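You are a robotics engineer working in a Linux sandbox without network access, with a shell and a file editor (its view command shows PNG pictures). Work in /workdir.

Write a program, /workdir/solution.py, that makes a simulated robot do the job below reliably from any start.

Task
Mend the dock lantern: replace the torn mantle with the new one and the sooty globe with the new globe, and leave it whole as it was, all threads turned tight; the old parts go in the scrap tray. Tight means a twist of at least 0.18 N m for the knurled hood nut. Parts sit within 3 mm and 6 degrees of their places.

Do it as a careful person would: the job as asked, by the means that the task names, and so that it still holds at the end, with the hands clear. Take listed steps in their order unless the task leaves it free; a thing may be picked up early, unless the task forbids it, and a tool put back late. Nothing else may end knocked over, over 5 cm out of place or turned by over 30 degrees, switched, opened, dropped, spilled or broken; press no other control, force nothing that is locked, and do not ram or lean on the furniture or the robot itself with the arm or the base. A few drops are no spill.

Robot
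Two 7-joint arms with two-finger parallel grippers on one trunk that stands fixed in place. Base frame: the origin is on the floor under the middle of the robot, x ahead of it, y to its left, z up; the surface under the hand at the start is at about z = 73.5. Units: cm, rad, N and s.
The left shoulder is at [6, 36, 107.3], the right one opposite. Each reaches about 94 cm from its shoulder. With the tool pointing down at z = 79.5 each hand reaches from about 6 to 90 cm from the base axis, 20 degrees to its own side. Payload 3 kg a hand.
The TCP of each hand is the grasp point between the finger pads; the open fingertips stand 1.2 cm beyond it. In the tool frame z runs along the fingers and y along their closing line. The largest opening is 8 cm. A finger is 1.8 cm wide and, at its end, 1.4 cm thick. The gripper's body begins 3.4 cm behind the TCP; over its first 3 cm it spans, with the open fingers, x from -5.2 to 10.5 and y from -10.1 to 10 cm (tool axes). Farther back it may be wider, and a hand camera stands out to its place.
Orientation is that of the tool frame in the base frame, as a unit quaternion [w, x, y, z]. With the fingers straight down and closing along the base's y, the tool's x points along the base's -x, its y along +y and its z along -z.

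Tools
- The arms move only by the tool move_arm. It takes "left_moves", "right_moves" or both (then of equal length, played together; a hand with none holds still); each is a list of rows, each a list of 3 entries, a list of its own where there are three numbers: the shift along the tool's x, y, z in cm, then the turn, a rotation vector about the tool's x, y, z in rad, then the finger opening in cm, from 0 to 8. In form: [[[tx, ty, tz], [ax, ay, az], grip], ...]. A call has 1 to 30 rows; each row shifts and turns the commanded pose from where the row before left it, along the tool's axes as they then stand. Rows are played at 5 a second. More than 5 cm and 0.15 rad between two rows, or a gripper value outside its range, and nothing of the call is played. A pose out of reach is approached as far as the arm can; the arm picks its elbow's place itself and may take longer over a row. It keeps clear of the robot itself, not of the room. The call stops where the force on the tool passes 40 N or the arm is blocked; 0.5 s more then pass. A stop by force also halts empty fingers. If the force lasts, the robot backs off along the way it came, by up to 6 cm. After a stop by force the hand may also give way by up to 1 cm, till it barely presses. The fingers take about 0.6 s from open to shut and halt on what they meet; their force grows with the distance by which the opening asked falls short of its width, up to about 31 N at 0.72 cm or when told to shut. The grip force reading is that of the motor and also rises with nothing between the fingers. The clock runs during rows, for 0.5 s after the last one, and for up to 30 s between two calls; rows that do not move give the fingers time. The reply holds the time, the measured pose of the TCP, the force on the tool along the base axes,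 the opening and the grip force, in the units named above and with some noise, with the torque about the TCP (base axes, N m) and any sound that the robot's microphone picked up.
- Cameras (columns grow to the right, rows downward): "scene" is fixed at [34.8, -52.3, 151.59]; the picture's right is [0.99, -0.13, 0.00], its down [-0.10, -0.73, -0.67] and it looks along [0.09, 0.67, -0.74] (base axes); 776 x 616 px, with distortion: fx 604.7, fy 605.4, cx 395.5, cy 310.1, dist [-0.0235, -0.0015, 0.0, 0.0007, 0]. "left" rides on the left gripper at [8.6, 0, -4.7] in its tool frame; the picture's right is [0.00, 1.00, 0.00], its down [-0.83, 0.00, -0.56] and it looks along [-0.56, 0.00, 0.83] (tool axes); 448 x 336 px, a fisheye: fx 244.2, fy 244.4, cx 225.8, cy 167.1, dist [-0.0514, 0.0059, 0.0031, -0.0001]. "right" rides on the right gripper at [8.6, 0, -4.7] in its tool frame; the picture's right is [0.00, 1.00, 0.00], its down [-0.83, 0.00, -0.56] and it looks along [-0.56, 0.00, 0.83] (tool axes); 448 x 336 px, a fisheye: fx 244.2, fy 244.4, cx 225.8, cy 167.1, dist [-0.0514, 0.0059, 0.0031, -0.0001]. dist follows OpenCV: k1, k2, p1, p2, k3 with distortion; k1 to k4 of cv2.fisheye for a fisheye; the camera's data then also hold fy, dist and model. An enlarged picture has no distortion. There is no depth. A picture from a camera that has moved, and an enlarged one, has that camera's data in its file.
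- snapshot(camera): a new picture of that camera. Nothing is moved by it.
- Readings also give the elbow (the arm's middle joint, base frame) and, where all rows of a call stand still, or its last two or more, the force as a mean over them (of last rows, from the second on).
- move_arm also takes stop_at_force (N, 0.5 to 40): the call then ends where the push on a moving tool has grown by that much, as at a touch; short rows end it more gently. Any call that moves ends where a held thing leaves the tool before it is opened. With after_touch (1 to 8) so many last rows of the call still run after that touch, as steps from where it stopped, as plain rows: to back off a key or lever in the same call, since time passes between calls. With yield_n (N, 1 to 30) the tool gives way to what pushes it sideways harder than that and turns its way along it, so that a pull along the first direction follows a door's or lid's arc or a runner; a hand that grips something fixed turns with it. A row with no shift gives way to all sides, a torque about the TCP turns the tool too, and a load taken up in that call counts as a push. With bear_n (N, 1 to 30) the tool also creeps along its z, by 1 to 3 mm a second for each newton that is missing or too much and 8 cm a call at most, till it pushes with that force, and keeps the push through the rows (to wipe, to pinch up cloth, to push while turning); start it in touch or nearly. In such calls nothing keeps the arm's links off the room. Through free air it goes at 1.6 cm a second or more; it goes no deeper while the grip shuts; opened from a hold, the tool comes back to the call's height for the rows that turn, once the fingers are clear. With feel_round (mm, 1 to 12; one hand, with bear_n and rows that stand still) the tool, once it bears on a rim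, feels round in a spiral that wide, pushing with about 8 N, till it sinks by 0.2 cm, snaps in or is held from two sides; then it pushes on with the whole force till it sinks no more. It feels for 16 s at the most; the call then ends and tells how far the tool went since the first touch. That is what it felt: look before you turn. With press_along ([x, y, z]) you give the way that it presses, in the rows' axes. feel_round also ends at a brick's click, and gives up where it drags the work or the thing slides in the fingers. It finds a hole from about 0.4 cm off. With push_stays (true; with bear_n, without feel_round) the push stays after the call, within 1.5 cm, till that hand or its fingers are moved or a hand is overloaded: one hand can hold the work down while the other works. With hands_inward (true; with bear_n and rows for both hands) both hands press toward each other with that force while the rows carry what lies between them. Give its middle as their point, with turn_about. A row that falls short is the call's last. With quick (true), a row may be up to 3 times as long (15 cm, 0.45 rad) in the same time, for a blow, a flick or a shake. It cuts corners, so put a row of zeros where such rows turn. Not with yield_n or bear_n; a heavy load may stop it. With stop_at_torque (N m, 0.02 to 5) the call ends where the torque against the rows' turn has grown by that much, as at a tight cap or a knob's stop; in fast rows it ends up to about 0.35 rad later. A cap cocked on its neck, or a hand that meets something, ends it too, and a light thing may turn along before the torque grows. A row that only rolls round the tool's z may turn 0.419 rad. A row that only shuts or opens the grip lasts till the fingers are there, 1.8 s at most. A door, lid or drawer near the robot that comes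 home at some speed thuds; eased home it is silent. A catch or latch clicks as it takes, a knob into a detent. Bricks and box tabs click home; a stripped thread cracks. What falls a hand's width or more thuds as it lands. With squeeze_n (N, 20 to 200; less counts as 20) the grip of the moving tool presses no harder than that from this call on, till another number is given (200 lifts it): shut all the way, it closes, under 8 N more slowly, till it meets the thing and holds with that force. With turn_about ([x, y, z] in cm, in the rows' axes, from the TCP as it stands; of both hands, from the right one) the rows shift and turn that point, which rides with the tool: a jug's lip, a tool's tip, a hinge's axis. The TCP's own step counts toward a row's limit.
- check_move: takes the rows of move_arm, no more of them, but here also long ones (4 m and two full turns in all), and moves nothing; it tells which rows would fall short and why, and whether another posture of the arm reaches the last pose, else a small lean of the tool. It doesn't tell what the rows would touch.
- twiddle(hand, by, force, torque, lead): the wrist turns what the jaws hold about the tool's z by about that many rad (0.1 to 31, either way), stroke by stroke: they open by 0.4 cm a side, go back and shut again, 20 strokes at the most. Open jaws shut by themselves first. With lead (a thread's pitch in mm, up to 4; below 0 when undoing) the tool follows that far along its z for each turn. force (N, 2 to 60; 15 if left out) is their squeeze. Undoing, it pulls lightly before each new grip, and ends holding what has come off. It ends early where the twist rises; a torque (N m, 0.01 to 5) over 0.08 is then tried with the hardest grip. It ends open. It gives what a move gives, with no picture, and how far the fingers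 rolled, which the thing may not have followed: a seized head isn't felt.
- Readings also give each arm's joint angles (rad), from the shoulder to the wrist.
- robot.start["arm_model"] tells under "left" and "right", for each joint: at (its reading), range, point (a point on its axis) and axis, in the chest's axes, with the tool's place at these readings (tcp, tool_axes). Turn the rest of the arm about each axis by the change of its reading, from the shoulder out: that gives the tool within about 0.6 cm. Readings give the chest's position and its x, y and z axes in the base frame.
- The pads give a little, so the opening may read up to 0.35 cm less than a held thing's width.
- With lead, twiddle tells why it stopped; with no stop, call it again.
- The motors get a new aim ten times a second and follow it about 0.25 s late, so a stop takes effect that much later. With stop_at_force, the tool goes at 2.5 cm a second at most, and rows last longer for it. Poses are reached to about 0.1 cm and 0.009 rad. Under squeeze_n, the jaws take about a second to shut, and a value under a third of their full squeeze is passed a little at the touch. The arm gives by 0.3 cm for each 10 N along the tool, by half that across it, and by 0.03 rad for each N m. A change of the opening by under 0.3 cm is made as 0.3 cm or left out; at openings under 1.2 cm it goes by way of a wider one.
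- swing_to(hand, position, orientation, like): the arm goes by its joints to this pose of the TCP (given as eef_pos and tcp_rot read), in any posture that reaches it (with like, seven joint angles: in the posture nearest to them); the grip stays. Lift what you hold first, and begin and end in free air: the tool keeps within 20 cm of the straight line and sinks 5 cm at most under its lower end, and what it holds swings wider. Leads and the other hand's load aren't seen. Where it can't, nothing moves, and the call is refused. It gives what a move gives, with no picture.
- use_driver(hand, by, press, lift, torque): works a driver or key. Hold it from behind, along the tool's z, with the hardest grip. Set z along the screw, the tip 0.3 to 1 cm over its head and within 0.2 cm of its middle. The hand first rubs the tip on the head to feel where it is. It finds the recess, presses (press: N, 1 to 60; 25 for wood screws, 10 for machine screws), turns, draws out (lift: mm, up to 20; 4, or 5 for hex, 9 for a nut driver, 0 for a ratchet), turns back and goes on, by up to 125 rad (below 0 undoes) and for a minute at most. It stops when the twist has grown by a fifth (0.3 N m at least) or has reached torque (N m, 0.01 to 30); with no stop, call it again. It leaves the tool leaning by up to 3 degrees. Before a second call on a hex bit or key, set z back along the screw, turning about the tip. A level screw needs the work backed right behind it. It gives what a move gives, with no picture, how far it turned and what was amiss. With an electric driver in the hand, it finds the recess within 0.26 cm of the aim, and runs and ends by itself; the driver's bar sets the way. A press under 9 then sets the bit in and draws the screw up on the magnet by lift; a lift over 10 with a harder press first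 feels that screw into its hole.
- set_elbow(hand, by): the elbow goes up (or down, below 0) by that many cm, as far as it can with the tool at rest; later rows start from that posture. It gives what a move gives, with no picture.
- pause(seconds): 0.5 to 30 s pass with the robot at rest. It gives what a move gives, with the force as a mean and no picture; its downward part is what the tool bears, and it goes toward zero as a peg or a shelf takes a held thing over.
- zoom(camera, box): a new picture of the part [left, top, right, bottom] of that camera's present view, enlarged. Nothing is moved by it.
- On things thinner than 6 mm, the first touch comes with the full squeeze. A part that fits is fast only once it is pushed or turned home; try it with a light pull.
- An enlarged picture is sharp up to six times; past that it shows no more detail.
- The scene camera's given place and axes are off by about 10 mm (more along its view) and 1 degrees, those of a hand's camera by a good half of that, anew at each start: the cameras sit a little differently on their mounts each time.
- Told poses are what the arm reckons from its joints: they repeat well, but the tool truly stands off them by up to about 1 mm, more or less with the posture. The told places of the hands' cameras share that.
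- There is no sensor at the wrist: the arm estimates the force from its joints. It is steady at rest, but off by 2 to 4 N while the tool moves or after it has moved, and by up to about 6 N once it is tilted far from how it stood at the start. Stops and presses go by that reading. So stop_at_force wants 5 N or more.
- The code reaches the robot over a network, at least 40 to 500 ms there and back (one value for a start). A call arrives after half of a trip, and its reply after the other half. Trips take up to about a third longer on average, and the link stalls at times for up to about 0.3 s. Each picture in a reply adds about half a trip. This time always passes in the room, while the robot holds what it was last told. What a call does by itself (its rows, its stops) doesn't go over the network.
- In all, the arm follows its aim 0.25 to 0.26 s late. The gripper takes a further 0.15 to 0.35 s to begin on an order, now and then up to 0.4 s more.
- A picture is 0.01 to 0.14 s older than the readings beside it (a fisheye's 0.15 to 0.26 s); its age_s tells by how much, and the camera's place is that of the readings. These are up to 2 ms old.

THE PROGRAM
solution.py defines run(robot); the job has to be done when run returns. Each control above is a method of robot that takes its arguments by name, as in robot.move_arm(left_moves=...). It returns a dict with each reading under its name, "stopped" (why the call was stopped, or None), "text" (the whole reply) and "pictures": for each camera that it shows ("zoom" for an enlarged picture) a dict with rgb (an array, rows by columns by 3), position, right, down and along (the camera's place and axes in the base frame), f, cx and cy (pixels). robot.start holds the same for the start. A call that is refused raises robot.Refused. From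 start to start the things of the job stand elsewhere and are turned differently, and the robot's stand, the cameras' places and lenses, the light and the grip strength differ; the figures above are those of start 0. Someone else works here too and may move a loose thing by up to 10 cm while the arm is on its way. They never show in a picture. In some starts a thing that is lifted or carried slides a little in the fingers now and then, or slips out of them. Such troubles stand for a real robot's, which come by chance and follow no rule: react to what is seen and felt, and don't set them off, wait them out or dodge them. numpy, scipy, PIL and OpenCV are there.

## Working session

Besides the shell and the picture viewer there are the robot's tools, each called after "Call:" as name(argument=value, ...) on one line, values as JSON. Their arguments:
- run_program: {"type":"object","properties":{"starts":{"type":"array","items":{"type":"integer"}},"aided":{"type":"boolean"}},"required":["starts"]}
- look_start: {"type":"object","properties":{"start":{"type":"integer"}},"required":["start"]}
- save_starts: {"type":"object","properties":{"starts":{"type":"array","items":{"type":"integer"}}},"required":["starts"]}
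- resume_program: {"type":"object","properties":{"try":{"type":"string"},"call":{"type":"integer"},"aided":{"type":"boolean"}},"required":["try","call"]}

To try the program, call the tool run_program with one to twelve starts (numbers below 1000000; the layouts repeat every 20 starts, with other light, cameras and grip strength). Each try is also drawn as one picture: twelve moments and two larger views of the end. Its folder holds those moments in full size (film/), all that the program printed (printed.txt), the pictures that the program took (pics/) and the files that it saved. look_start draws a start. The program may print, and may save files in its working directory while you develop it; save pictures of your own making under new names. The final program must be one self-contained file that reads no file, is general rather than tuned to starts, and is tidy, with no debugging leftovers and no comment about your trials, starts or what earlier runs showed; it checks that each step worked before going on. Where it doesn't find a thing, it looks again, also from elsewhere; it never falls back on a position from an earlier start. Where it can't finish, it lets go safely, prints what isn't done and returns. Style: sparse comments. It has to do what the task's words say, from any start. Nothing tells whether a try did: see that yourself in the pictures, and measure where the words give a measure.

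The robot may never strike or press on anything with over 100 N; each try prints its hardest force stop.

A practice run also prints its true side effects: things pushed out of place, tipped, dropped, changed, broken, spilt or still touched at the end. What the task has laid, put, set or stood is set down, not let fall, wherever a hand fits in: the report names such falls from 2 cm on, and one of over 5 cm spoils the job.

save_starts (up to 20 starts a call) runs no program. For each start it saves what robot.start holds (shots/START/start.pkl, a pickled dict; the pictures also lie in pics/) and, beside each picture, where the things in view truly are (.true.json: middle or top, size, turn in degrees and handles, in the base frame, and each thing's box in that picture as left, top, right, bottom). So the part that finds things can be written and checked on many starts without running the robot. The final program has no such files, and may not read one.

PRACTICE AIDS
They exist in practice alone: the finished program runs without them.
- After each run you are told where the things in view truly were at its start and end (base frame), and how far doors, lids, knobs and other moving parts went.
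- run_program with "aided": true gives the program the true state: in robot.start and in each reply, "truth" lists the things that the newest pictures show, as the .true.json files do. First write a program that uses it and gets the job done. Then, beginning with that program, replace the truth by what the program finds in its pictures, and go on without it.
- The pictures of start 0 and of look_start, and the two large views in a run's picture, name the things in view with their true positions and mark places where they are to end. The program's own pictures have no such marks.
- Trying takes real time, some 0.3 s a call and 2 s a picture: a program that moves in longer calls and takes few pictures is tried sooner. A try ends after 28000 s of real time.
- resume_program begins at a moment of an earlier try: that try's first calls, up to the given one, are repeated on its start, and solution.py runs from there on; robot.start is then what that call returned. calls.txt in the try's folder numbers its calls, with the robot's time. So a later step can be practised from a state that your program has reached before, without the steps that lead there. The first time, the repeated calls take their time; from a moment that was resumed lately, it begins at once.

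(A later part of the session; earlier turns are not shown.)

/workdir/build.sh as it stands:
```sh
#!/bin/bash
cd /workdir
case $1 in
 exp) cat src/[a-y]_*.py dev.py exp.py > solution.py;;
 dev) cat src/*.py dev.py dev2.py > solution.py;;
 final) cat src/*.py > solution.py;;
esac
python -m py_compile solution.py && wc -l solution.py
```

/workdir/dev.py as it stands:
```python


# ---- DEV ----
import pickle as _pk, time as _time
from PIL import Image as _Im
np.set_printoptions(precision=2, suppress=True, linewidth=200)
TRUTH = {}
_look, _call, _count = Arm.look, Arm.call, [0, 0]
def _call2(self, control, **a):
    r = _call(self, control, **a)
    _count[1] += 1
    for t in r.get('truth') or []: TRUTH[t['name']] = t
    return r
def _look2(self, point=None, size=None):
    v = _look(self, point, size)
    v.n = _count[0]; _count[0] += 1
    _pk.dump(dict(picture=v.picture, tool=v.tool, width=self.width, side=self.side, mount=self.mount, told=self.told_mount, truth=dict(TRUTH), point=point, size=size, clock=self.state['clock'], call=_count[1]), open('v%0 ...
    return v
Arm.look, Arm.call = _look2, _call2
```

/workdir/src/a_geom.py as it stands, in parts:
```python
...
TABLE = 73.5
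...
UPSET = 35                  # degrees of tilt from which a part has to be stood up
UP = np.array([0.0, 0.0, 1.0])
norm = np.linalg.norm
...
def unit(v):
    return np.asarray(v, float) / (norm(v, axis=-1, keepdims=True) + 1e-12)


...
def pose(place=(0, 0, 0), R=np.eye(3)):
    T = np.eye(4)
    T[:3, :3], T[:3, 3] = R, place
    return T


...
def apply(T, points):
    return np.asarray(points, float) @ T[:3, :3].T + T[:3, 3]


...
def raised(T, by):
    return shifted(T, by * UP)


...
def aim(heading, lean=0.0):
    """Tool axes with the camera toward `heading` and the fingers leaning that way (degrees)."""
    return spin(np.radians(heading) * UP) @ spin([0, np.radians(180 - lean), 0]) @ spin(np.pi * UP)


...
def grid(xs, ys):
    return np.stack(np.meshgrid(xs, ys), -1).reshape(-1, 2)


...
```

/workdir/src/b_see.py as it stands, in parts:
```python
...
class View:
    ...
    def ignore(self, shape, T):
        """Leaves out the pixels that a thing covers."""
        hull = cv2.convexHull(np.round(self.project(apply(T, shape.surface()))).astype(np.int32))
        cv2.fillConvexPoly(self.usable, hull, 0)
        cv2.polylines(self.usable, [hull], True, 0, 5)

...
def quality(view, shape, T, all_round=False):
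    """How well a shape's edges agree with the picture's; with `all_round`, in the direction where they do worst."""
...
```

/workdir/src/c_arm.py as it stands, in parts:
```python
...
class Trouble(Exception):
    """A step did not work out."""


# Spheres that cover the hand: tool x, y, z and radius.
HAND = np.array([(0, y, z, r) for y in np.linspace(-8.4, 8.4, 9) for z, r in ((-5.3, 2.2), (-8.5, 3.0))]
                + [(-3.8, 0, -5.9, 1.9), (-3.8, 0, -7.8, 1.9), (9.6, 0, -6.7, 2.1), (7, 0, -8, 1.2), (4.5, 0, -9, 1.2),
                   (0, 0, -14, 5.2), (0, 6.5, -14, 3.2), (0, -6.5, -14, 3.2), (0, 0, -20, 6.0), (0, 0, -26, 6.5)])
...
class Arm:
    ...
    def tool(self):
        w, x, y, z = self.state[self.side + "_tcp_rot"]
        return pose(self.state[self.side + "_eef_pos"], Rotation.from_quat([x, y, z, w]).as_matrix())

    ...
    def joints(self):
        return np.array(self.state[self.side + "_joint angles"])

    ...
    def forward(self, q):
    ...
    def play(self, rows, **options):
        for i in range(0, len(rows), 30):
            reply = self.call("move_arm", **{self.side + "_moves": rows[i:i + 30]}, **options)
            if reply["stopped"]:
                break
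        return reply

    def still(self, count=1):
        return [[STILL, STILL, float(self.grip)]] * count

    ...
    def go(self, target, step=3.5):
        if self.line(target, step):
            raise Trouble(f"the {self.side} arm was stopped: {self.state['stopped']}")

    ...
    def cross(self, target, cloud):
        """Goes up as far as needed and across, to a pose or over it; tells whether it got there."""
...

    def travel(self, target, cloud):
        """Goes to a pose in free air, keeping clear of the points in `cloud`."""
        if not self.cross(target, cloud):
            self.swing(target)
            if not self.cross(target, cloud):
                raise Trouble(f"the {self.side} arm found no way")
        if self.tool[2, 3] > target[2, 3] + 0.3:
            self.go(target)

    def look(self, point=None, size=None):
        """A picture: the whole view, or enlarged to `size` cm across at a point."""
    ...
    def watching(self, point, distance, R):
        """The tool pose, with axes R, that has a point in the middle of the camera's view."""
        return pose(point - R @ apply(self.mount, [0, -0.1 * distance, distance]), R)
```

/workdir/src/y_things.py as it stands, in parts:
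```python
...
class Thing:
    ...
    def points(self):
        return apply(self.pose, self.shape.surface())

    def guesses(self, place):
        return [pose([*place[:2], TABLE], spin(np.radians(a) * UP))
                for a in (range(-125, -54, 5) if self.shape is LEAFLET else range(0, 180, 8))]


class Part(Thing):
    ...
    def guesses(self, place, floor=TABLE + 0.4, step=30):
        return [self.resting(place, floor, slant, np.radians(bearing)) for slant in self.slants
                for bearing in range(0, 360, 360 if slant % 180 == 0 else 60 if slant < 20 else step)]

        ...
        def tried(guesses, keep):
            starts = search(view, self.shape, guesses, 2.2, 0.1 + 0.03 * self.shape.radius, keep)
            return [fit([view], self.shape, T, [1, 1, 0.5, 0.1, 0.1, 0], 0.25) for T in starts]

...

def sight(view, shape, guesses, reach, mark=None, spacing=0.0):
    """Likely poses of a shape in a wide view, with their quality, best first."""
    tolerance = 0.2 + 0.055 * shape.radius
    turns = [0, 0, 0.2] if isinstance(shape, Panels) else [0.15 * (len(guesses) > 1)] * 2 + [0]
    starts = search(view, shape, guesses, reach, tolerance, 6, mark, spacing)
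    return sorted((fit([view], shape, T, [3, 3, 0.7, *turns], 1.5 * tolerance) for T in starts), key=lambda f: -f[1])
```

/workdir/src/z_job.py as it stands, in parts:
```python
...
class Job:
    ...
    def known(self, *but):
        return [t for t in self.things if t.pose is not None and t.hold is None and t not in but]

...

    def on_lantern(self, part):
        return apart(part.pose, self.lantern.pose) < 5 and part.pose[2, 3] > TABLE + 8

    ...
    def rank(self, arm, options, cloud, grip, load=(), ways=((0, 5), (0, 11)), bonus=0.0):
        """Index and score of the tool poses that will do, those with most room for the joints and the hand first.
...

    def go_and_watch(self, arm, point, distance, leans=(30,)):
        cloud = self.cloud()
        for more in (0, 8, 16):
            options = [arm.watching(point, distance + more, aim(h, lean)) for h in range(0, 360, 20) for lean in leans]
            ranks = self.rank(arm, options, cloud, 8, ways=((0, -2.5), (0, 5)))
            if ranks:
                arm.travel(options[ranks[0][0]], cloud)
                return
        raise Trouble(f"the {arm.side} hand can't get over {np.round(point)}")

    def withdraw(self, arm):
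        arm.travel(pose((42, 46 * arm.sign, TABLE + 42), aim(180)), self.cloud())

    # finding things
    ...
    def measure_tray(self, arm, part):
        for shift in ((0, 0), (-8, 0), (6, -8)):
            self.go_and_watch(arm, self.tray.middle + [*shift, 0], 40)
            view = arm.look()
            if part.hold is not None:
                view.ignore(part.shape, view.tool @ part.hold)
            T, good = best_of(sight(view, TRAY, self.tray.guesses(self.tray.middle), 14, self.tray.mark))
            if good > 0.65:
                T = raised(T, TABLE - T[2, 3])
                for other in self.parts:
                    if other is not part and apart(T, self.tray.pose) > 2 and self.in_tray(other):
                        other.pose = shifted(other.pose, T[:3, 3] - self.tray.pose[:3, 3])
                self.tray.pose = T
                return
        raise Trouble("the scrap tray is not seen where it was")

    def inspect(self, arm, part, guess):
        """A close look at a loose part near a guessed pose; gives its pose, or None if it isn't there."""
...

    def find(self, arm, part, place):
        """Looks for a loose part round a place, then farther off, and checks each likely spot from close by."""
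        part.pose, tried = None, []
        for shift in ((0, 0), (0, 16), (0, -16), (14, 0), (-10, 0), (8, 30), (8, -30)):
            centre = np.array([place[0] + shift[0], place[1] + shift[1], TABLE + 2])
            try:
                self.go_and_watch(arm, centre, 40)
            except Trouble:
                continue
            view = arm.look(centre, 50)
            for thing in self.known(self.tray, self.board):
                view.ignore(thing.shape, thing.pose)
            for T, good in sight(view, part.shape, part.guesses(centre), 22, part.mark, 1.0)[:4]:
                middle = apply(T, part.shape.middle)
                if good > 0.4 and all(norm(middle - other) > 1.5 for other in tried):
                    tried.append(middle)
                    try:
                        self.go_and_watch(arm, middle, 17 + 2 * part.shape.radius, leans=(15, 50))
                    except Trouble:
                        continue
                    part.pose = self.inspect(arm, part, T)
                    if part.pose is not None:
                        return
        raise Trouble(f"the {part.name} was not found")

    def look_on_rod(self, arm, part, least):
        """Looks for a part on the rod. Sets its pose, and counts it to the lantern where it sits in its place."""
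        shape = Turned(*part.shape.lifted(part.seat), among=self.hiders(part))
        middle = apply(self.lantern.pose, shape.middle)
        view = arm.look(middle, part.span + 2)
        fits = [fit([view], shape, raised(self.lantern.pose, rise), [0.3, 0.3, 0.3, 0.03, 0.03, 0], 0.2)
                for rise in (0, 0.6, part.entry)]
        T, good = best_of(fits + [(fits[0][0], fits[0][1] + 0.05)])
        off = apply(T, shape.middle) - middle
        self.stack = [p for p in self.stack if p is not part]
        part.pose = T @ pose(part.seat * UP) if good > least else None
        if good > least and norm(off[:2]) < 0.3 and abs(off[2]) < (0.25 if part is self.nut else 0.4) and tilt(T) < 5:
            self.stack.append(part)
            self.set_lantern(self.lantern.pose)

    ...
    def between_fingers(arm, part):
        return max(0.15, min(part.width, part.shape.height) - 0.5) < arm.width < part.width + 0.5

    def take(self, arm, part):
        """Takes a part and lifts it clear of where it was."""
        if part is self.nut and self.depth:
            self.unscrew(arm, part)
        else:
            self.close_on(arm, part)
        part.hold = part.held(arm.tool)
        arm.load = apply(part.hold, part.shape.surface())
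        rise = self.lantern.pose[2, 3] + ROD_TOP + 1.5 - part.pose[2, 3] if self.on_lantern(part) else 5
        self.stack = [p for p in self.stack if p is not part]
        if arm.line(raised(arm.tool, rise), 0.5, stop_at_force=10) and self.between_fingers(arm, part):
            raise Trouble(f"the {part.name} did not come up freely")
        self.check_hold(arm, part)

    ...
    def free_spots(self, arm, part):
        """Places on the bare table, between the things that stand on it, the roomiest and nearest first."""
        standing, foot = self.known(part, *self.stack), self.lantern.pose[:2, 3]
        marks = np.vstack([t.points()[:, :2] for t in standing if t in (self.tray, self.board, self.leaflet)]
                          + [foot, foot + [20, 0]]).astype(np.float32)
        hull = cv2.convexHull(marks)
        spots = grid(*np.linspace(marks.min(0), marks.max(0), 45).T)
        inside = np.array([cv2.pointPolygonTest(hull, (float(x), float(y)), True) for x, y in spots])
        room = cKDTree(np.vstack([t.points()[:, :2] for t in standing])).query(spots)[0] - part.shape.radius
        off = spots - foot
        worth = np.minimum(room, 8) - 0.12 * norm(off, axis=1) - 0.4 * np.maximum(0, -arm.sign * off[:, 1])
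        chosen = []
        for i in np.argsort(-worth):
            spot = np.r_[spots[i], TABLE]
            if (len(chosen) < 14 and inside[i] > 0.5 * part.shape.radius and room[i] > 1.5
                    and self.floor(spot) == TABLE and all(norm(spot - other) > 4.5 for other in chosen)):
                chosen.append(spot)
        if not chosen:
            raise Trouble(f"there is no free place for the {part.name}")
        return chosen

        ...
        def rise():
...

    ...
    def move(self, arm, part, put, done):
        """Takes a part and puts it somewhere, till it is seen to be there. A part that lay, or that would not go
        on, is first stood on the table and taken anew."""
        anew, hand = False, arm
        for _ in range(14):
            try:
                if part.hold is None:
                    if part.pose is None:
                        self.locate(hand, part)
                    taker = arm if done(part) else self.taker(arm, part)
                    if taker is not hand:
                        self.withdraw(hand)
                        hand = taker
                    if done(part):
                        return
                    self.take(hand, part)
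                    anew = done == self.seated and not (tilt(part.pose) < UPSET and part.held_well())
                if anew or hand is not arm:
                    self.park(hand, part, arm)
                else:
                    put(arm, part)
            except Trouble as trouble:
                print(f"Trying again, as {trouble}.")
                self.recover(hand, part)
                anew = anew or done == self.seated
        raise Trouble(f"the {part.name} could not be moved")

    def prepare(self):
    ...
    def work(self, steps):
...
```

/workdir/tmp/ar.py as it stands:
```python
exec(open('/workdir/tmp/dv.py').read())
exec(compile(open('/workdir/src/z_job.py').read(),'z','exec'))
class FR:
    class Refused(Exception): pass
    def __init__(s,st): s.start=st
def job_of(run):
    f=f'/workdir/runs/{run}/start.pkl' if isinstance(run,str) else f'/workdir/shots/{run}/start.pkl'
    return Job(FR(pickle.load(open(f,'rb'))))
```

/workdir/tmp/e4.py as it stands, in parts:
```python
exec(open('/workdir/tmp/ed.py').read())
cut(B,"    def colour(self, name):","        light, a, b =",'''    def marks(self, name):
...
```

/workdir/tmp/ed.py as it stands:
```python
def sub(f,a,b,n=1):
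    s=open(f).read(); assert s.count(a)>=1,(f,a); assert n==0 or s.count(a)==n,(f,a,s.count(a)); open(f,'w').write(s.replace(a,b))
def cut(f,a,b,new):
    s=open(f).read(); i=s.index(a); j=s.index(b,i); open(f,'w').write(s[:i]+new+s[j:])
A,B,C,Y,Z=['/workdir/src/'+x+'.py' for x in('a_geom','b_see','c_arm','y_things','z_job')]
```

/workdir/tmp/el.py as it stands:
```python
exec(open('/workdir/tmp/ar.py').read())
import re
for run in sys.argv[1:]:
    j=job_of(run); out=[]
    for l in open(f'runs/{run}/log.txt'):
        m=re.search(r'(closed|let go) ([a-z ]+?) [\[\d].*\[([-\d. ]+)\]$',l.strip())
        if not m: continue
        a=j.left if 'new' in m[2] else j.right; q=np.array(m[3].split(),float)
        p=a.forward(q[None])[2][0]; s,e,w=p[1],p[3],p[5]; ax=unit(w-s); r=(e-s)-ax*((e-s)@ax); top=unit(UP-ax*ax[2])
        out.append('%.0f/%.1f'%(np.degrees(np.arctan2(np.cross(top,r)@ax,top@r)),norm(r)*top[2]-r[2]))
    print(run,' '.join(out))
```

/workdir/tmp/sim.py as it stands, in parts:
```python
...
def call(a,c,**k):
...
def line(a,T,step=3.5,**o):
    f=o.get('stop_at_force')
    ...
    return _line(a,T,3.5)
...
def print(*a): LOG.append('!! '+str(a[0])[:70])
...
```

```bash
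cd /workdir && cat > exp.py <<'EOF'

def run(robot):
    state=dict(robot.start); a=Arm(robot,'right',state)
    def show(t):
        p=a.forward(a.joints[None])[2][0]; s,e,w=p[1],p[3],p[5]; ax=unit(w-s); r=(e-s)-ax*((e-s)@ax); top=unit(UP-ax*ax[2])
        print(t,'%.0f/%.1f'%(np.degrees(np.arctan2(np.cross(top,r)@ax,top@r)),norm(r)*top[2]-r[2]),a.joints,state['right_elbow'],e,a.tool[:3,3],state['clock'],state.get('stopped'))
    a.go(pose((45,-20,115),aim(180,20))); show('start')
    for by in (-6,3,3,3,-8,12):
        try:
            r=a.call('set_elbow',hand='right',by=by); show(by); print(r['text'][:160])
        except robot.Refused as e: print('refused',e)
EOF
./build.sh exp; export OMP_NUM_THREADS=1 OPENBLAS_NUM_THREADS=1; python tmp/el.py 018_start0 018_start1 018_start12 018_start15 018_start6 018_start9 026_start10 026_start8 026_start4 026_start2
```

```text
833 solution.py
018_start0 22/1.4 16/1.0 20/0.7 11/0.4 3/0.0 9/0.3 2/0.0 12/0.5 9/0.3 4/0.0 -3/0.0 1/0.0 -3/0.0 6/0.1 12/0.4 1/0.0 4/0.1 2/0.0 16/0.9
018_start1 6/0.1 3/0.0 3/0.0 6/0.1 3/0.0 5/0.1 -2/0.0 6/0.1 0/0.0 3/0.0 10/0.2 -23/0.8 -41/3.3 -28/2.0 -14/0.8 -8/0.3 -18/1.1 8/0.2 6/0.1 -7/0.1 2/0.0 6/0.1 6/0.1
018_start12 22/0.8 16/0.8 24/1.5 7/0.2 10/0.4 8/0.3 7/0.2 13/0.5 4/0.0 -6/0.2 -41/3.4 -11/0.2 -11/0.4 -2/0.0 -9/0.2 7/0.2 6/0.1 21/1.2 16/0.9 19/0.6 17/1.0
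018_start15 35/3.1 24/2.2 24/1.7 24/1.6 23/1.0 22/1.4 12/0.5 19/1.2 15/0.9 13/0.7 21/1.0 26/1.9 12/0.5 20/1.4 7/0.2 21/1.3 14/0.7 6/0.1 6/0.2 10/0.3 4/0.1
018_start6 1/0.0 -1/0.0 5/0.1 1/0.0 -11/0.5 1/0.0 -11/0.6 -4/0.0 -5/0.1 -5/0.1 -11/0.5 -2/0.0 -7/0.2 -12/0.5 1/0.0 4/0.0 -0/0.0 -2/0.0 -2/0.0
018_start9 7/0.2 3/0.0 5/0.1 8/0.2 11/0.3 10/0.3 3/0.0 10/0.3 7/0.2 1/0.0 -2/0.0 3/0.0 -3/0.0 12/0.5 8/0.3 10/0.4 7/0.2 13/0.6 2/0.0
026_start10 2/0.0 -0/0.0 -2/0.0 -0/0.0 -0/0.0 2/0.0 -1/0.0 4/0.1 3/0.0 5/0.1 4/0.1 0/0.0 -10/0.5 -0/0.0 -6/0.1 -3/0.0 -7/0.1 -1/0.0 -7/0.2 2/0.0 9/0.3 17/0.7 13/0.6 5/0.1 -1/0.0 -0/0.0 21/1.9 -48/7.5 -48/7.5 -44/7.6 -44/7.8 24/2.4
026_start8 14/0.7 18/1.1 19/0.5 9/0.2 7/0.1 13/0.5 6/0.1 14/0.5 8/0.1 5/0.1 5/0.1 2/0.0 -7/0.1 2/0.0 2/0.0 17/0.9 -1/0.0 7/0.1 34/1.6 -2/0.0 1/0.0 18/0.5 -18/0.6 38/2.6 24/0.7 16/0.3 17/0.9 4/0.0 4/0.0 15/0.3 9/0.3 5/0.1 17/0.9 11/0.2 26/0.9 -2/0.0 6/0.2 -5/0.1 40/1.8 6/0.0 17/0.9
026_start4 13/0.5 8/0.3 21/1.0 13/0.5 15/0.2 14/0.5 4/0.1 12/0.4 6/0.1 -4/0.0 -3/0.0 -1/0.0 1/0.0 -24/1.5 -35/3.3 -17/0.8 -19/1.3 -15/0.7 -18/1.1 18/0.3 20/1.8
026_start2 31/3.0 17/1.2 7/0.2 -31/3.9 -39/4.8 -32/3.6 7/0.1 6/0.1 -0/0.0 7/0.2 6/0.1 -3/0.0 -3/0.0 -3/0.0 -8/0.3 -0/0.0 -5/0.1 12/0.3 7/0.2
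```

Call:
run_program(starts=[0], aided=true)

```text
start 0: the program ran to its end; ended at 13 s after 7 calls; force stops 0; side effects: none; picture: runs/027_start0/film.png
truly, at the start (base frame, cm): dock lantern middle [40.2, 14.7, 84.7], turned -100.0 degrees; new mantle middle [55.0, 41.9, 77.2], turned 49.0 degrees; new globe middle [45.4, 39.6, 78.4], turned 39.0 degrees; lantern hood middle [40.2, 14.6, 92.5], turned -100.0 degrees; knurled hood nut middle [40.2, 14.6, 95.7], turned -100.0 degrees; sooty globe middle [40.2, 14.6, 87.2], turned -100.0 degrees; dock scrap top [48.5, -11.6, 73.9], turned -65.0 degrees; lantern spares board middle [51.3, 38.0, 74.9], turned -78.0 degrees; lantern leaflet middle [81.4, 17.6, 86.8], turned -84.0 degrees
truly, at the end (base frame, cm): dock lantern middle [40.2, 14.7, 84.7], turned -100.0 degrees; new mantle middle [55.0, 41.9, 77.2], turned 49.0 degrees; new globe middle [45.4, 39.6, 78.4], turned 39.0 degrees; lantern hood middle [40.2, 14.6, 92.5], turned -100.0 degrees; knurled hood nut middle [40.2, 14.6, 95.7], turned -100.0 degrees; sooty globe middle [40.2, 14.6, 87.2], turned -100.0 degrees; dock scrap top [48.5, -11.6, 73.9], turned -65.0 degrees; lantern spares board middle [51.3, 38.0, 74.9], turned -78.0 degrees; scrap tray middle [48.5, -11.6, 75.0], turned -65.0 degrees; lantern leaflet middle [81.4, 17.6, 86.8], turned -84.0 degrees
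start 1/0.0 [ 0.38 -0.22 -0.04  2.07  0.11  1.62  0.33] [7.29, -35.91, 139.89] [  7.3  -35.86 139.92] [ 44.95 -20.   115.  ] 2.0 None
-6 42/5.4 [ 1.73 -0.66 -1.11  2.05 -0.34  1.69  0.8 ] [15.98, -51.08, 134.49] [ 15.93 -51.09 134.48] [ 45.04 -19.95 114.98] 4.5 None
clock: 4.5
left_eef_pos: [49.44, 32.45, 109.25]
left_tcp_rot: [0.0, 0.0, 1.0, 0.0]
left_contact_force: [0.3, 0.1, -0.2]
left_torque: [-0.04, -0.01, 0.04]
left_w
3 29/2.6 [ 1.55 -0.48 -1.02  2.06 -0.2   1.64  0.65] [12.83, -46.99, 137.29] [ 12.75 -47.03 137.27] [ 45.01 -19.97 114.98] 5.7 None
clock: 5.7
left_eef_pos: [49.43, 32.45, 109.25]
left_tcp_rot: [0.0, 0.0, 1.0, 0.0]
left_contact_force: [0.8, 0.2, -1.3]
left_torque: [-0.11, 0.08, 0.04]
left_wi
3 6/0.1 [ 0.74 -0.23 -0.37  2.07  0.05  1.62  0.39] [8.22, -38.09, 139.78] [  8.12 -38.12 139.81] [ 45.   -19.95 114.99] 7.6 None
clock: 7.6
left_eef_pos: [49.42, 32.45, 109.25]
left_tcp_rot: [0.0, 0.0, 1.0, 0.0]
left_contact_force: [0.8, 0.4, 0.1]
left_torque: [-0.08, 0.06, 0.05]
left_wid
3 6/0.1 [ 0.75 -0.23 -0.38  2.07  0.05  1.62  0.39] [8.22, -38.09, 139.78] [  8.13 -38.12 139.81] [ 45.02 -19.98 115.  ] 8.5 None
clock: 8.5
left_eef_pos: [49.43, 32.44, 109.25]
left_tcp_rot: [0.0, 0.001, 1.0, 0.0]
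left_contact_force: [0.9, 0.5, 0.1]
left_torque: [-0.09, 0.06, 0.06]
left_w
-8 50/7.4 [ 1.82 -0.77 -1.13  2.04 -0.41  1.73  0.89] [17.99, -53.1, 132.42] [ 17.97 -53.11 132.39] [ 45.03 -19.95 114.99] 10.8 None
clock: 10.8
left_eef_pos: [49.44, 32.46, 109.24]
left_tcp_rot: [0.0, 0.0, 1.0, 0.0]
left_contact_force: [1.4, 0.5, -0.6]
left_torque: [-0.12, 0.14, -0.09]
left_
12 6/0.1 [ 0.73 -0.23 -0.36  2.07  0.05  1.62  0.38] [8.2, -37.99, 139.8] [  8.11 -38.02 139.81] [ 45.02 -19.97 114.98] 13.0 None
clock: 13.0
left_eef_pos: [49.43, 32.44, 109.25]
left_tcp_rot: [0.0, 0.001, 1.0, 0.0]
left_contact_force: [0.8, 0.2, -1.0]
left_torque: [-0.12, 0.09, 0.01]
left
```

```bash
cd /workdir && cat > tmp/e1.py <<'EOF'
exec(open('tmp/ed.py').read())
sub(C,'''    def travel(self, target, cloud):
''','''    def raise_elbow(self):
        """The elbow sinks over many moves, and would bring the forearm down on the work."""
        shoulder, elbow, wrist = self.forward(self.joints[None])[2][0, 1::2]
        axis = unit(wrist - shoulder)
        out = elbow - shoulder - axis * ((elbow - shoulder) @ axis)
        sunk = norm(out) * norm(axis[:2]) - out[2]
        if sunk > 2:
            self.call("set_elbow", hand=self.side, by=float(sunk))

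    def travel(self, target, cloud):
''')
sub(C,'''                raise Trouble(f"the {self.side} arm found no way")
        if self.tool[2, 3] > target[2, 3] + 0.3:
''','''                raise Trouble(f"the {self.side} arm found no way")
        self.raise_elbow()
        if self.tool[2, 3] > target[2, 3] + 0.3:
''')
sub(Z,'''    def on_lantern(self, part):
''','''    def within(self, places):
        """How far places lie inside the area that the things of the job span on the table."""
        foot = self.lantern.pose[:2, 3]
        marks = [t.points()[:, :2] for t in (self.tray, self.board, self.leaflet) if t.pose is not None]
        hull = cv2.convexHull(np.vstack(marks + [foot, foot + [20, 0]]).astype(np.float32))
        return np.array([cv2.pointPolygonTest(hull, (float(p[0]), float(p[1])), True) for p in places])

    def on_lantern(self, part):
''')
cut(Z,'''        standing, foot = self.known(part, *self.stack)''','''        room = cKDTree(''','''        standing, foot = self.known(part, *self.stack), self.lantern.pose[:2, 3]
        spots = foot + grid(np.arange(-20, 45, 1.4), np.arange(-45, 45, 1.8))
        inside = self.within(spots)
''')
sub(Z,'''        if arm.line(raised(arm.tool, rise), 0.5, stop_at_force=10) and self.between_fingers(arm, part):
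            raise Trouble(f"the {part.name} did not come up freely")
''','''        if arm.line(raised(arm.tool, rise), 0.5, stop_at_force=10):
            arm.play(arm.still(2))
            if self.between_fingers(arm, part):
                raise Trouble(f"the {part.name} did not come up freely")
''')
EOF
python tmp/e1.py; grep -h -B2 -A3 "left the tool" runs/01[4-8]*/log.txt runs/02*/log.txt | cut -c1-200 | head -90
```

```text
 197.1 #94 v18     twiddle  [40.22 14.62 97.55] -6.981 it has come off its thread and is still held
 199.6 #97 v19   hold hood nut w 2.72 d [-0.09  0.02  0.05] [-0.07  1.1   0.  ] q0.74  1.1 ERR [0.01 0.1  0.04] (true tilt 0)
 201.7 #98 v19     move_arm  [ 40.14  14.67 102.07]  stopped in row 2 (right hand): the held thing left the tool; the commanded pose is now the measured one
 201.7 #98 v19 !! Trying again, as the right arm was stopped: stopped in row 2 (right hand): the held thing left the tool; the commanded pose is now the measured one.
 203.0 #99 v19  let go hood nut [ 40.16  14.76 101.62] tilt 1.1 ERR [-0.04  0.06  5.12] (true tilt 0) hd 93 lean 0 [ 0.02  0.44  1.07  1.88 -0.45  1.08 -3.49]
 208.5 #102 v20  on rod hood nut False [40.22 14.67 96.32] tilt 2.3 ERR [ 0.02 -0.03 -0.18] (true tilt 0) [0.89 0.92 0.92] q0.92
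 217.1 #105 v21   lantern moved [ 0.02  0.06 -0.  ] [0.58 0.58 0.01] q0.58
--
 694.1 #374 v71   hold hood nut w 2.72 d [-0.1   0.04  0.08] [ 0.02  1.24 -0.  ] q0.76  1.2 ERR [0.08 0.01 0.12] (true tilt 0)
 696.6 #375 v71    SOUND heard: thud
 696.6 #375 v71     move_arm  [58.44  7.52 92.15]  stopped in row 5 (right hand): the held thing left the tool; the commanded pose is now the measured one
 696.6 #375 v71 !! Trying again, as the right arm was stopped: stopped in row 5 (right hand): the held thing left the tool; the commanded pose is now the measured one.
 698.0 #376 v71  let go hood nut [58.55  7.48 91.72] tilt 1.4 ERR [ -0.15 -12.32  17.12] (true tilt 180) hd -0 lean 0 [-1.79 -0.75  2.32  1.63  0.62  1.04 -2.79]
 704.7 #377 v71  find hood nut [58.55  7.48 91.72]
 719.5 #382 v73   inspect hood nut [58.72 19.73 74.73] tilt 179.4 ERR [ 0.02 -0.07  0.13] (true tilt 180) q0.73
--
 266.0 #139 v26   lantern moved [-0.02 -0.01 -0.  ] [0.81 0.81 0.5 ] q0.81
 278.5 #148 v26  closed burner head 3.06 44.3 hd 30 lean 40 [ 0.44  0.49  0.27  1.96 -1.56  0.2  -1.54]
 280.6 #149 v26     touch [54.06 11.49 94.13] [-0.8, 0.8, -0.9] ): the held thing left the tool; the comma
 280.6 #149 v26 !! Trying again, as the burner head slipped out.
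 281.8 #150 v26  let go burner head [54.07 11.49 92.91] tilt 0.3 ERR [ 0.07 -0.01  2.61] (true tilt 0) hd 30 lean 40 [ 0.41  0.44  0.3   1.99 -1.45  0.21 -1.66]
 290.5 #153 v27  on rod burner head True [54.06 11.49 90.3 ] tilt 0.0 ERR [ 0.06 -0.01 -0.  ] (true tilt 0) [0.95 0.95 0.24] q0.95
--
 333.9 #179 v32   lantern moved [ 0.04  0.04 -0.  ] [0.79 0.79 0.79] q0.79
 349.5 #191 v32  closed sooty globe 0.46 44.4 hd 110 lean 45 [0.29 0.49 0.42 1.99 0.97 0.69 1.1 ]
 352.3 #192 v32     touch [50.49  9.98 96.53] [-3.1, 1.1, -1.4] d): the held thing left the tool; the comm
 352.3 #192 v32 !! Trying again, as the sooty globe slipped out.
 353.4 #193 v32  let go sooty globe [54.14 11.46 93.1 ] tilt 0.2 ERR [ 0.14 -0.04  5.9 ] (true tilt 0) hd 110 lean 45 [0.29 0.37 0.41 2.   0.94 0.77 1.19]
 361.2 #196 v33  on rod sooty globe True [54.13 11.53 87.22] tilt 0.0 ERR [0.13 0.03 0.02] (true tilt 0) [0.9  0.9  0.54] q0.90
--
 885.9 #499 v87   inspect hood nut [ 47.97 -12.37  74.55] tilt 0.0 ERR [ 0.07  0.03 -0.05] (true tilt 0) q0.85
 898.0 #509 v87  closed hood nut 2.67 29.2 hd 160 lean 44 [-1.93 -1.1   2.18  1.87  1.18  1.67 -0.03]
 900.2 #510 v87     touch [ 47.98 -12.37  79.  ] [0.4, 2.7, 0.5] ): the held thing left the tool; the comma
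 900.2 #510 v87 !! Trying again, as the hood nut slipped out.
 901.4 #511 v87  let go hood nut [ 47.98 -12.37  78.55] tilt 0.1 ERR [-0.42 -0.07  3.95] (true tilt 0) hd 160 lean 44 [-1.89 -1.03  2.12  1.9   1.13  1.71 -0.01]
 914.0 #513 v87  find hood nut [ 47.98 -12.37  78.55]
--
1140.0 #609 v104   inspect hood nut [ 45.62 -16.48  74.58] tilt 0.0 ERR [ 0.02  0.02 -0.02] (true tilt 0) q0.75
1151.8 #618 v104  closed hood nut 2.71 28.9 hd 50 lean 0 [-0.44  0.64  0.71  2.43 -1.14  0.44 -2.74]
1153.3 #619 v104     touch [ 45.59 -16.46  77.45] [1.3, 0.4, 0.8] ): the held thing left the tool; the comma
1153.3 #619 v104 !! Trying again, as the hood nut did not come up freely.
1166.5 #621 v104 !! Stopped, as the hood nut could not be moved. Not done: screwing the nut on; making sure that the nut is tight.
1171.7 #622 v104 !! The right hand stays where it is, as the hood nut slipped out.
```

```bash
cd /workdir && export OMP_NUM_THREADS=1 OPENBLAS_NUM_THREADS=1; timeout 550 python tmp/w3.py 026_start4 026_start8 026_start10 018_start9
```

```text
026_start4 33 sooty globe tilt 0 off 2: [e2.6 t99 q0.78 w0.49] [e0.1 t0 q0.68 w0.63] [e22.3 t88 q0.63 w-0.20] [e7.9 t81 q0.63 w0.39] 2s
026_start4 43 new mantle tilt 99 off 6: [e0.2 t78 q0.72 w0.58] [e13.6 t89 q0.44 w-0.05] [e1.8 t12 q0.41 w0.05] [e1.8 t92 q0.37 w0.08] 2s
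026_start4 69 burner head tilt 90 off 5: [e25.8 t86 q0.54 w-0.16] [e0.5 t60 q0.51 w0.37] [e0.5 t53 q0.47 w0.28] [e23.8 t83 q0.44 w0.23] 4s
026_start4 74 burner head tilt 90 off 13: [e12.4 t61 q0.69 w-0.08] [e1.4 t170 q0.57 w0.53] [e0.9 t67 q0.46 w0.23] [e24.1 t66 q0.44 w-0.11] 4s
026_start4 78 burner head tilt 90 off 19: [e0.4 t63 q0.56 w0.50] [e25.5 t61 q0.44 w0.24] [e24.7 t64 q0.36 w-0.17] [e26.7 t70 q0.35 w-0.11] 5s
026_start4 83 burner head tilt 90 off 11: [e0.6 t59 q0.53 w0.35] [e8.5 t92 q0.49 w0.00] [e15.0 t60 q0.48 w-0.07] [e0.8 t56 q0.43 w0.28] 4s
026_start4 88 burner head tilt 90 off 14: [e29.1 t80 q0.60 w-0.30] [e22.8 t92 q0.58 w-0.23] [e27.4 t93 q0.57 w-0.35] [e22.4 t86 q0.50 w-0.10] 4s
026_start8 46 new mantle tilt 0 off 2: [e0.4 t8 q0.72 w0.65] [e17.6 t100 q0.60 w0.07] [e2.5 t92 q0.38 w0.18] [e1.9 t92 q0.37 w0.08] 2s
026_start8 56 new globe tilt 12 off 3: [e0.2 t12 q0.84 w0.82] [e1.7 t10 q0.69 w0.63] [e17.5 t96 q0.54 w-0.25] [e20.5 t88 q0.40 w0.18] 2s
026_start8 59 new globe tilt 0 off 7: [e0.2 t0 q0.80 w0.77] [e1.4 t7 q0.59 w0.56] [e31.6 t83 q0.49 w-0.08] [e20.5 t95 q0.47 w0.12] 2s
026_start8 69 burner head tilt 67 off 10: [e13.4 t10 q0.95 w0.94] [e13.8 t48 q0.61 w0.56] [e21.2 t81 q0.60 w-0.66] [e23.8 t72 q0.40 w-0.14] 4s
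026_start8 105 hood tilt 0 off 0: [e0.2 t0 q0.97 w0.94] [e17.2 t175 q0.36 w0.18] [e20.5 t174 q0.16 w0.13] [e4.4 t171 q0.12 w0.04] 0s
026_start8 115 hood nut tilt 180 off 5: [e2.0 t0 q0.96 w0.95] [e29.2 t86 q0.57 w-0.44] [e19.3 t94 q0.53 w-0.63] [e13.9 t13 q0.38 w0.18] 2s
026_start10 64 burner head tilt 0 off 2: [e0.2 t1 q0.95 w0.94] [e1.3 t21 q0.86 w0.84] [e22.4 t62 q0.54 w-0.42] [e20.3 t21 q0.46 w0.28] 4s
026_start10 80 hood nut tilt 0 off 6: [e0.2 t3 q0.72 w0.56] [e19.5 t22 q0.69 w0.53] [e12.6 t91 q0.54 w-0.41] [e14.1 t18 q0.41 w0.23] 2s
026_start10 84 hood nut tilt 0 off 2: [e0.3 t8 q0.75 w0.71] [e24.1 t80 q0.53 w-0.28] [e15.4 t92 q0.43 w-0.38] [e22.9 t84 q0.23 w-0.13] 2s
026_start10 88 hood nut tilt 0 off 1: [e0.2 t4 q0.69 w0.64] [e18.2 t21 q0.60 w0.20] [e24.3 t64 q0.53 w-0.29] [e26.2 t29 q0.45 w0.30] 2s
018_start9 57 burner head tilt 0 off 9: [e0.8 t9 q0.96 w0.95] [e16.2 t60 q0.60 w-0.14] [e3.2 t88 q0.57 w-0.22] [e3.1 t85 q0.38 w0.02] 3s
```

```bash
cd /workdir && ls shots/4/ shots/4/pics | head -20; python - <<'EOF'
from PIL import Image
import glob
ims=[Image.open(glob.glob(f'/workdir/shots/{n}/pics/*scene.png')[0]).resize((517,410)) for n in (2,4,5,8,10,13)]
W=Image.new('RGB',(517*3,820))
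for k,i in enumerate(ims): W.paste(i,(517*(k%3),410*(k//3)))
W.save('/workdir/tmp/m.png')
EOF
```

```text
shots/4/:
pics
start.pkl

shots/4/pics:
000_left.json
000_left.png
000_left.true.json
000_right.json
000_right.png
000_right.true.json
000_scene.json
000_scene.png
000_scene.true.json
```

View /workdir/tmp/m.png

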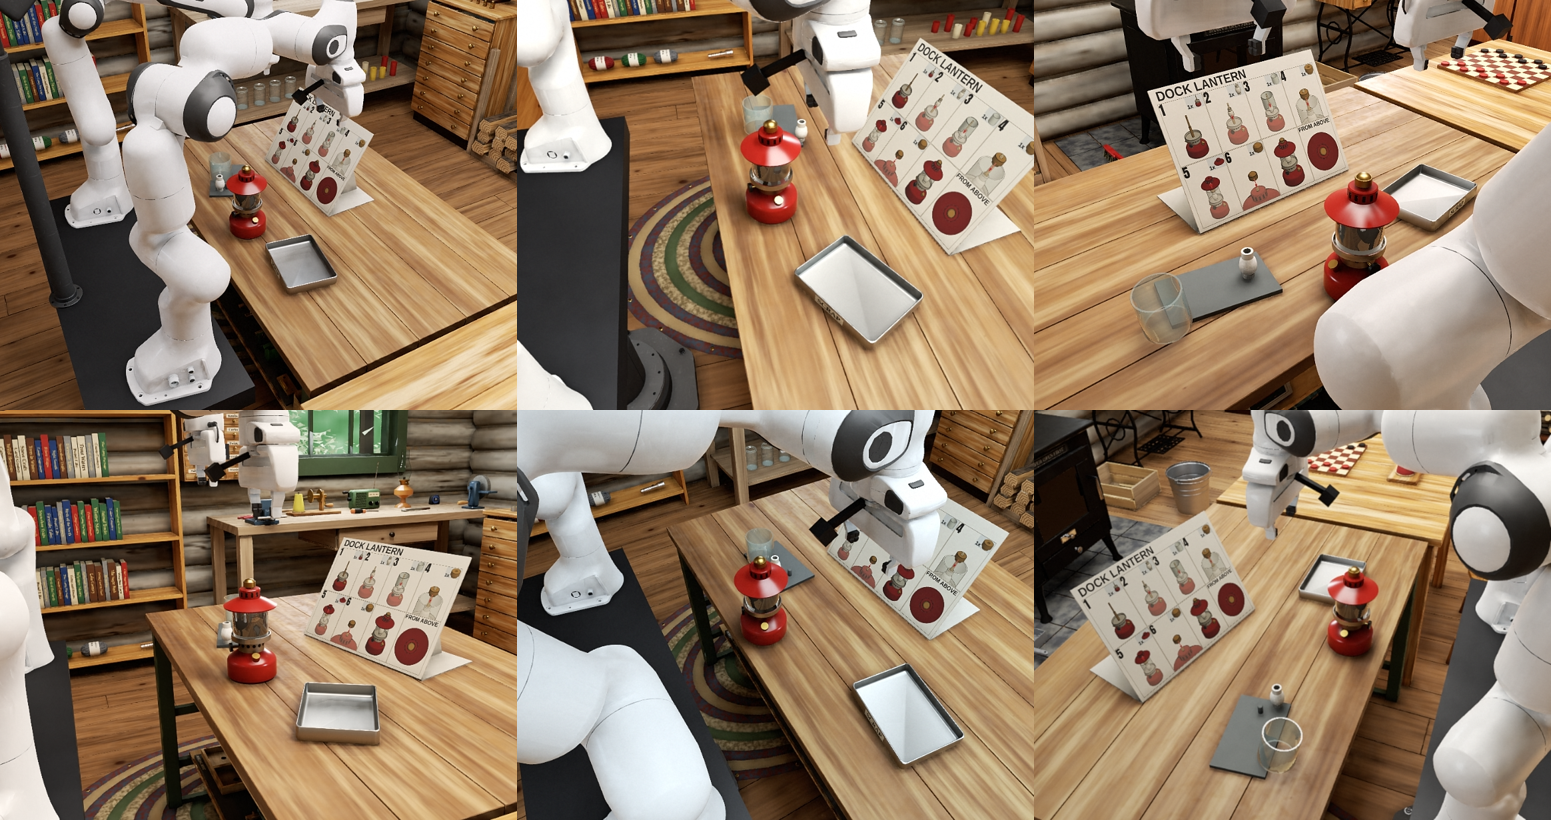

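```bash
cd /workdir && cat > tmp/e1.py <<'EOF'
exec(open('tmp/ed.py').read())
sub(Z,'''            arm.play(arm.still(2))
            if self.between_fingers(arm, part):
                raise Trouble(f"the {part.name} did not come up freely")
''','''            raise Trouble(f"the {part.name} did not come up in the fingers")
''')
sub(Z,'''        if part.hold is not None:
            if self.between_fingers(arm, part) and not rise():
''','''        if part.hold is not None:
            arm.play(arm.still(3))
            if self.between_fingers(arm, part) and not rise():
''')
cut(Z,'''    def find(self, arm, part, place):''','''    def look_on_rod(''','''    def candidates(self, view, part, centre):
        """Where a wide view may show a loose part, the likeliest first."""
        for thing in self.known(self.tray, self.board):
            view.ignore(thing.shape, thing.pose)
        seen = [(T, good, quality(view, part.shape, T, all_round=True))
                for T, good in sight(view, part.shape, part.guesses(centre), 22, part.mark, 1.0, 12)]
        return [T for T, good, all_round in sorted(seen, key=lambda s: -s[1] - s[2])
                if good > 0.4 and all_round > 0.15 and self.within([T[:3, 3]]) > -MARGIN]

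    def find(self, arm, part, place):
        """Looks for a loose part round a place, then farther off, and checks each likely spot from close by."""
        part.pose, tried = None, []
        for shift in ((0, 0), (0, 16), (0, -16), (14, 0), (-10, 0), (8, 30), (8, -30)):
            centre = np.array([place[0] + shift[0], place[1] + shift[1], TABLE + 2])
            if (any(shift) and self.within([centre]) < -MARGIN) or not self.go_and_watch(arm, centre, 40):
                continue
            for T in self.candidates(arm.look(centre, 50), part, centre)[:3]:
                middle = apply(T, part.shape.middle)
                if all(norm(middle - other) > 1 for other in tried):
                    tried.append(middle)
                    if self.go_and_watch(arm, middle, 17 + 2 * part.shape.radius, leans=(15, 50)):
                        part.pose = self.inspect(arm, part, T)
                    if part.pose is not None:
                        return
        raise Lost(f"the {part.name} was not found")

''')
cut(Z,'''    def go_and_watch(''','''    def withdraw(''','''    def go_and_watch(self, arm, point, distance, leans=(30,)):
        """Brings the camera over a point, if that can be done, rather from within the things than from outside."""
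        cloud = self.cloud()
        for more in (0, 8, 16):
            options = [arm.watching(point, distance + more, aim(h, lean)) for h in range(0, 360, 20) for lean in leans]
            outside = np.minimum(0, self.within([apply(T, -10 * UP) for T in options]) + MARGIN)
            ranks = self.rank(arm, options, cloud, 8, ways=((0, -2.5), (0, 5)), bonus=0.05 * outside)
            if ranks:
                arm.travel(options[ranks[0][0]], cloud)
                return True
        return False

''')
sub(Z,'''        marks = [t.points()[:, :2] for t in (self.tray, self.board, self.leaflet) if t.pose is not None]
        hull = cv2.convexHull(np.vstack(marks + [foot, foot + [20, 0]]).astype(np.float32))
''','''        marks = [t.points()[:, :2] for t in (self.tray, self.board, self.leaflet) if t.pose is not None]
        hull = cv2.convexHull(np.vstack(marks + [foot, foot + [20, 0], foot + [8, 25]]).astype(np.float32))
''')
sub(Y,'''def sight(view, shape, guesses, reach, mark=None, spacing=0.0):''','''def sight(view, shape, guesses, reach, mark=None, spacing=0.0, keep=6):''')
sub(Y,'''tolerance, 6, mark, spacing)''','''tolerance, keep, mark, spacing)''')
sub(A,'''UP = np.array''','''MARGIN = 15                 # how far from the things of the job a part is looked for
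UP = np.array''')
sub(C,'''    """A step did not work out."""
''','''    """A step did not work out."""


class Lost(Trouble):
    """A part is nowhere to be seen."""
''')
sub(Z,'''        anew, hand = False, arm
''','''        anew, hand, searches = False, arm, 0
''')
sub(Z,'''            except Trouble as trouble:
                print(f"Trying again, as {trouble}.")
''','''            except Trouble as trouble:
                searches += isinstance(trouble, Lost)
                if searches == 3:
                    raise
                print(f"Trying again, as {trouble}.")
''')
EOF
python tmp/e1.py; sed -i 's/r=sight(v,p.shape,p.guesses(v.d\[.point.\]),22,p.mark,1.0)/r=[(T,quality(v,p.shape,T)) for T in j.candidates(v,p,v.d["point"])]/' tmp/w3.py;  export OMP_NUM_THREADS=1 OPENBLAS_NUM_THREADS=1; timeout 550 python tmp/w3.py 026_start4 026_start8 026_start10 018_start9 026_start2
```

```text
026_start4 33 sooty globe tilt 0 off 2: [e0.1 t0 q0.68 w0.63] [e2.6 t99 q0.78 w0.49] [e7.9 t81 q0.63 w0.39] [e9.0 t84 q0.53 w0.28] 3s
026_start4 43 new mantle tilt 99 off 6: [e0.2 t78 q0.72 w0.58] 2s
026_start4 69 burner head tilt 90 off 5: [e0.5 t60 q0.51 w0.37] [e0.5 t53 q0.47 w0.28] [e23.8 t83 q0.44 w0.23] 4s
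026_start4 74 burner head tilt 90 off 13: [e1.4 t170 q0.57 w0.53] [e0.9 t67 q0.46 w0.23] 4s
026_start4 78 burner head tilt 90 off 19: [e0.4 t63 q0.56 w0.50] [e24.1 t56 q0.50 w0.30] [e25.5 t61 q0.44 w0.24] 5s
026_start4 83 burner head tilt 90 off 11: [e0.6 t59 q0.53 w0.35] [e0.8 t56 q0.43 w0.28] 4s
026_start4 88 burner head tilt 90 off 14:  4s
026_start8 46 new mantle tilt 0 off 2: [e0.4 t8 q0.72 w0.65] [e7.7 t92 q0.47 w0.18] 2s
026_start8 56 new globe tilt 12 off 3: [e0.2 t12 q0.84 w0.82] [e1.7 t10 q0.69 w0.63] 2s
026_start8 59 new globe tilt 0 off 7: [e0.2 t0 q0.80 w0.77] [e1.4 t7 q0.59 w0.56] [e11.9 t89 q0.53 w0.32] [e3.3 t87 q0.46 w0.26] 2s
026_start8 69 burner head tilt 67 off 10: [e13.4 t10 q0.95 w0.94] [e13.8 t48 q0.61 w0.56] 4s
026_start8 105 hood tilt 0 off 0: [e0.2 t0 q0.97 w0.94] 1s
026_start8 115 hood nut tilt 180 off 5: [e2.0 t0 q0.96 w0.95] [e27.0 t27 q0.42 w0.24] 2s
026_start10 64 burner head tilt 0 off 2: [e0.2 t1 q0.95 w0.94] [e1.3 t21 q0.86 w0.84] [e20.3 t21 q0.46 w0.28] 4s
026_start10 80 hood nut tilt 0 off 6: [e0.2 t3 q0.72 w0.56] [e19.5 t22 q0.69 w0.53] [e14.1 t18 q0.41 w0.23] 2s
026_start10 84 hood nut tilt 0 off 2: [e0.3 t8 q0.75 w0.71] [e25.4 t10 q0.44 w0.33] [e16.3 t20 q0.43 w0.17] 2s
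026_start10 88 hood nut tilt 0 off 1: [e0.2 t4 q0.69 w0.64] [e18.2 t21 q0.60 w0.20] [e26.2 t29 q0.45 w0.30] [e16.9 t20 q0.41 w0.26] 2s
018_start9 57 burner head tilt 0 off 9: [e0.8 t9 q0.96 w0.95] [e0.9 t17 q0.82 w0.77] 4s
026_start2 46 new mantle tilt 0 off 2: [e0.6 t7 q0.73 w0.69] [e15.3 t96 q0.55 w0.44] [e6.9 t94 q0.49 w0.22] 2s
026_start2 62 burner head tilt 60 off 77: [e88.6 t38 q0.55 w0.31] 5s
026_start2 67 burner head tilt 60 off 74: [e80.6 t167 q0.46 w0.46] 5s
026_start2 72 burner head tilt 60 off 84: [e78.1 t17 q0.43 w0.15] [e80.4 t63 q0.40 w0.16] 4s
026_start2 76 burner head tilt 60 off 83: [e83.2 t31 q0.55 w0.45] 3s
026_start2 81 burner head tilt 60 off 75:  4s
026_start2 86 burner head tilt 60 off 77: [e75.1 t168 q0.51 w0.47] 4s
```

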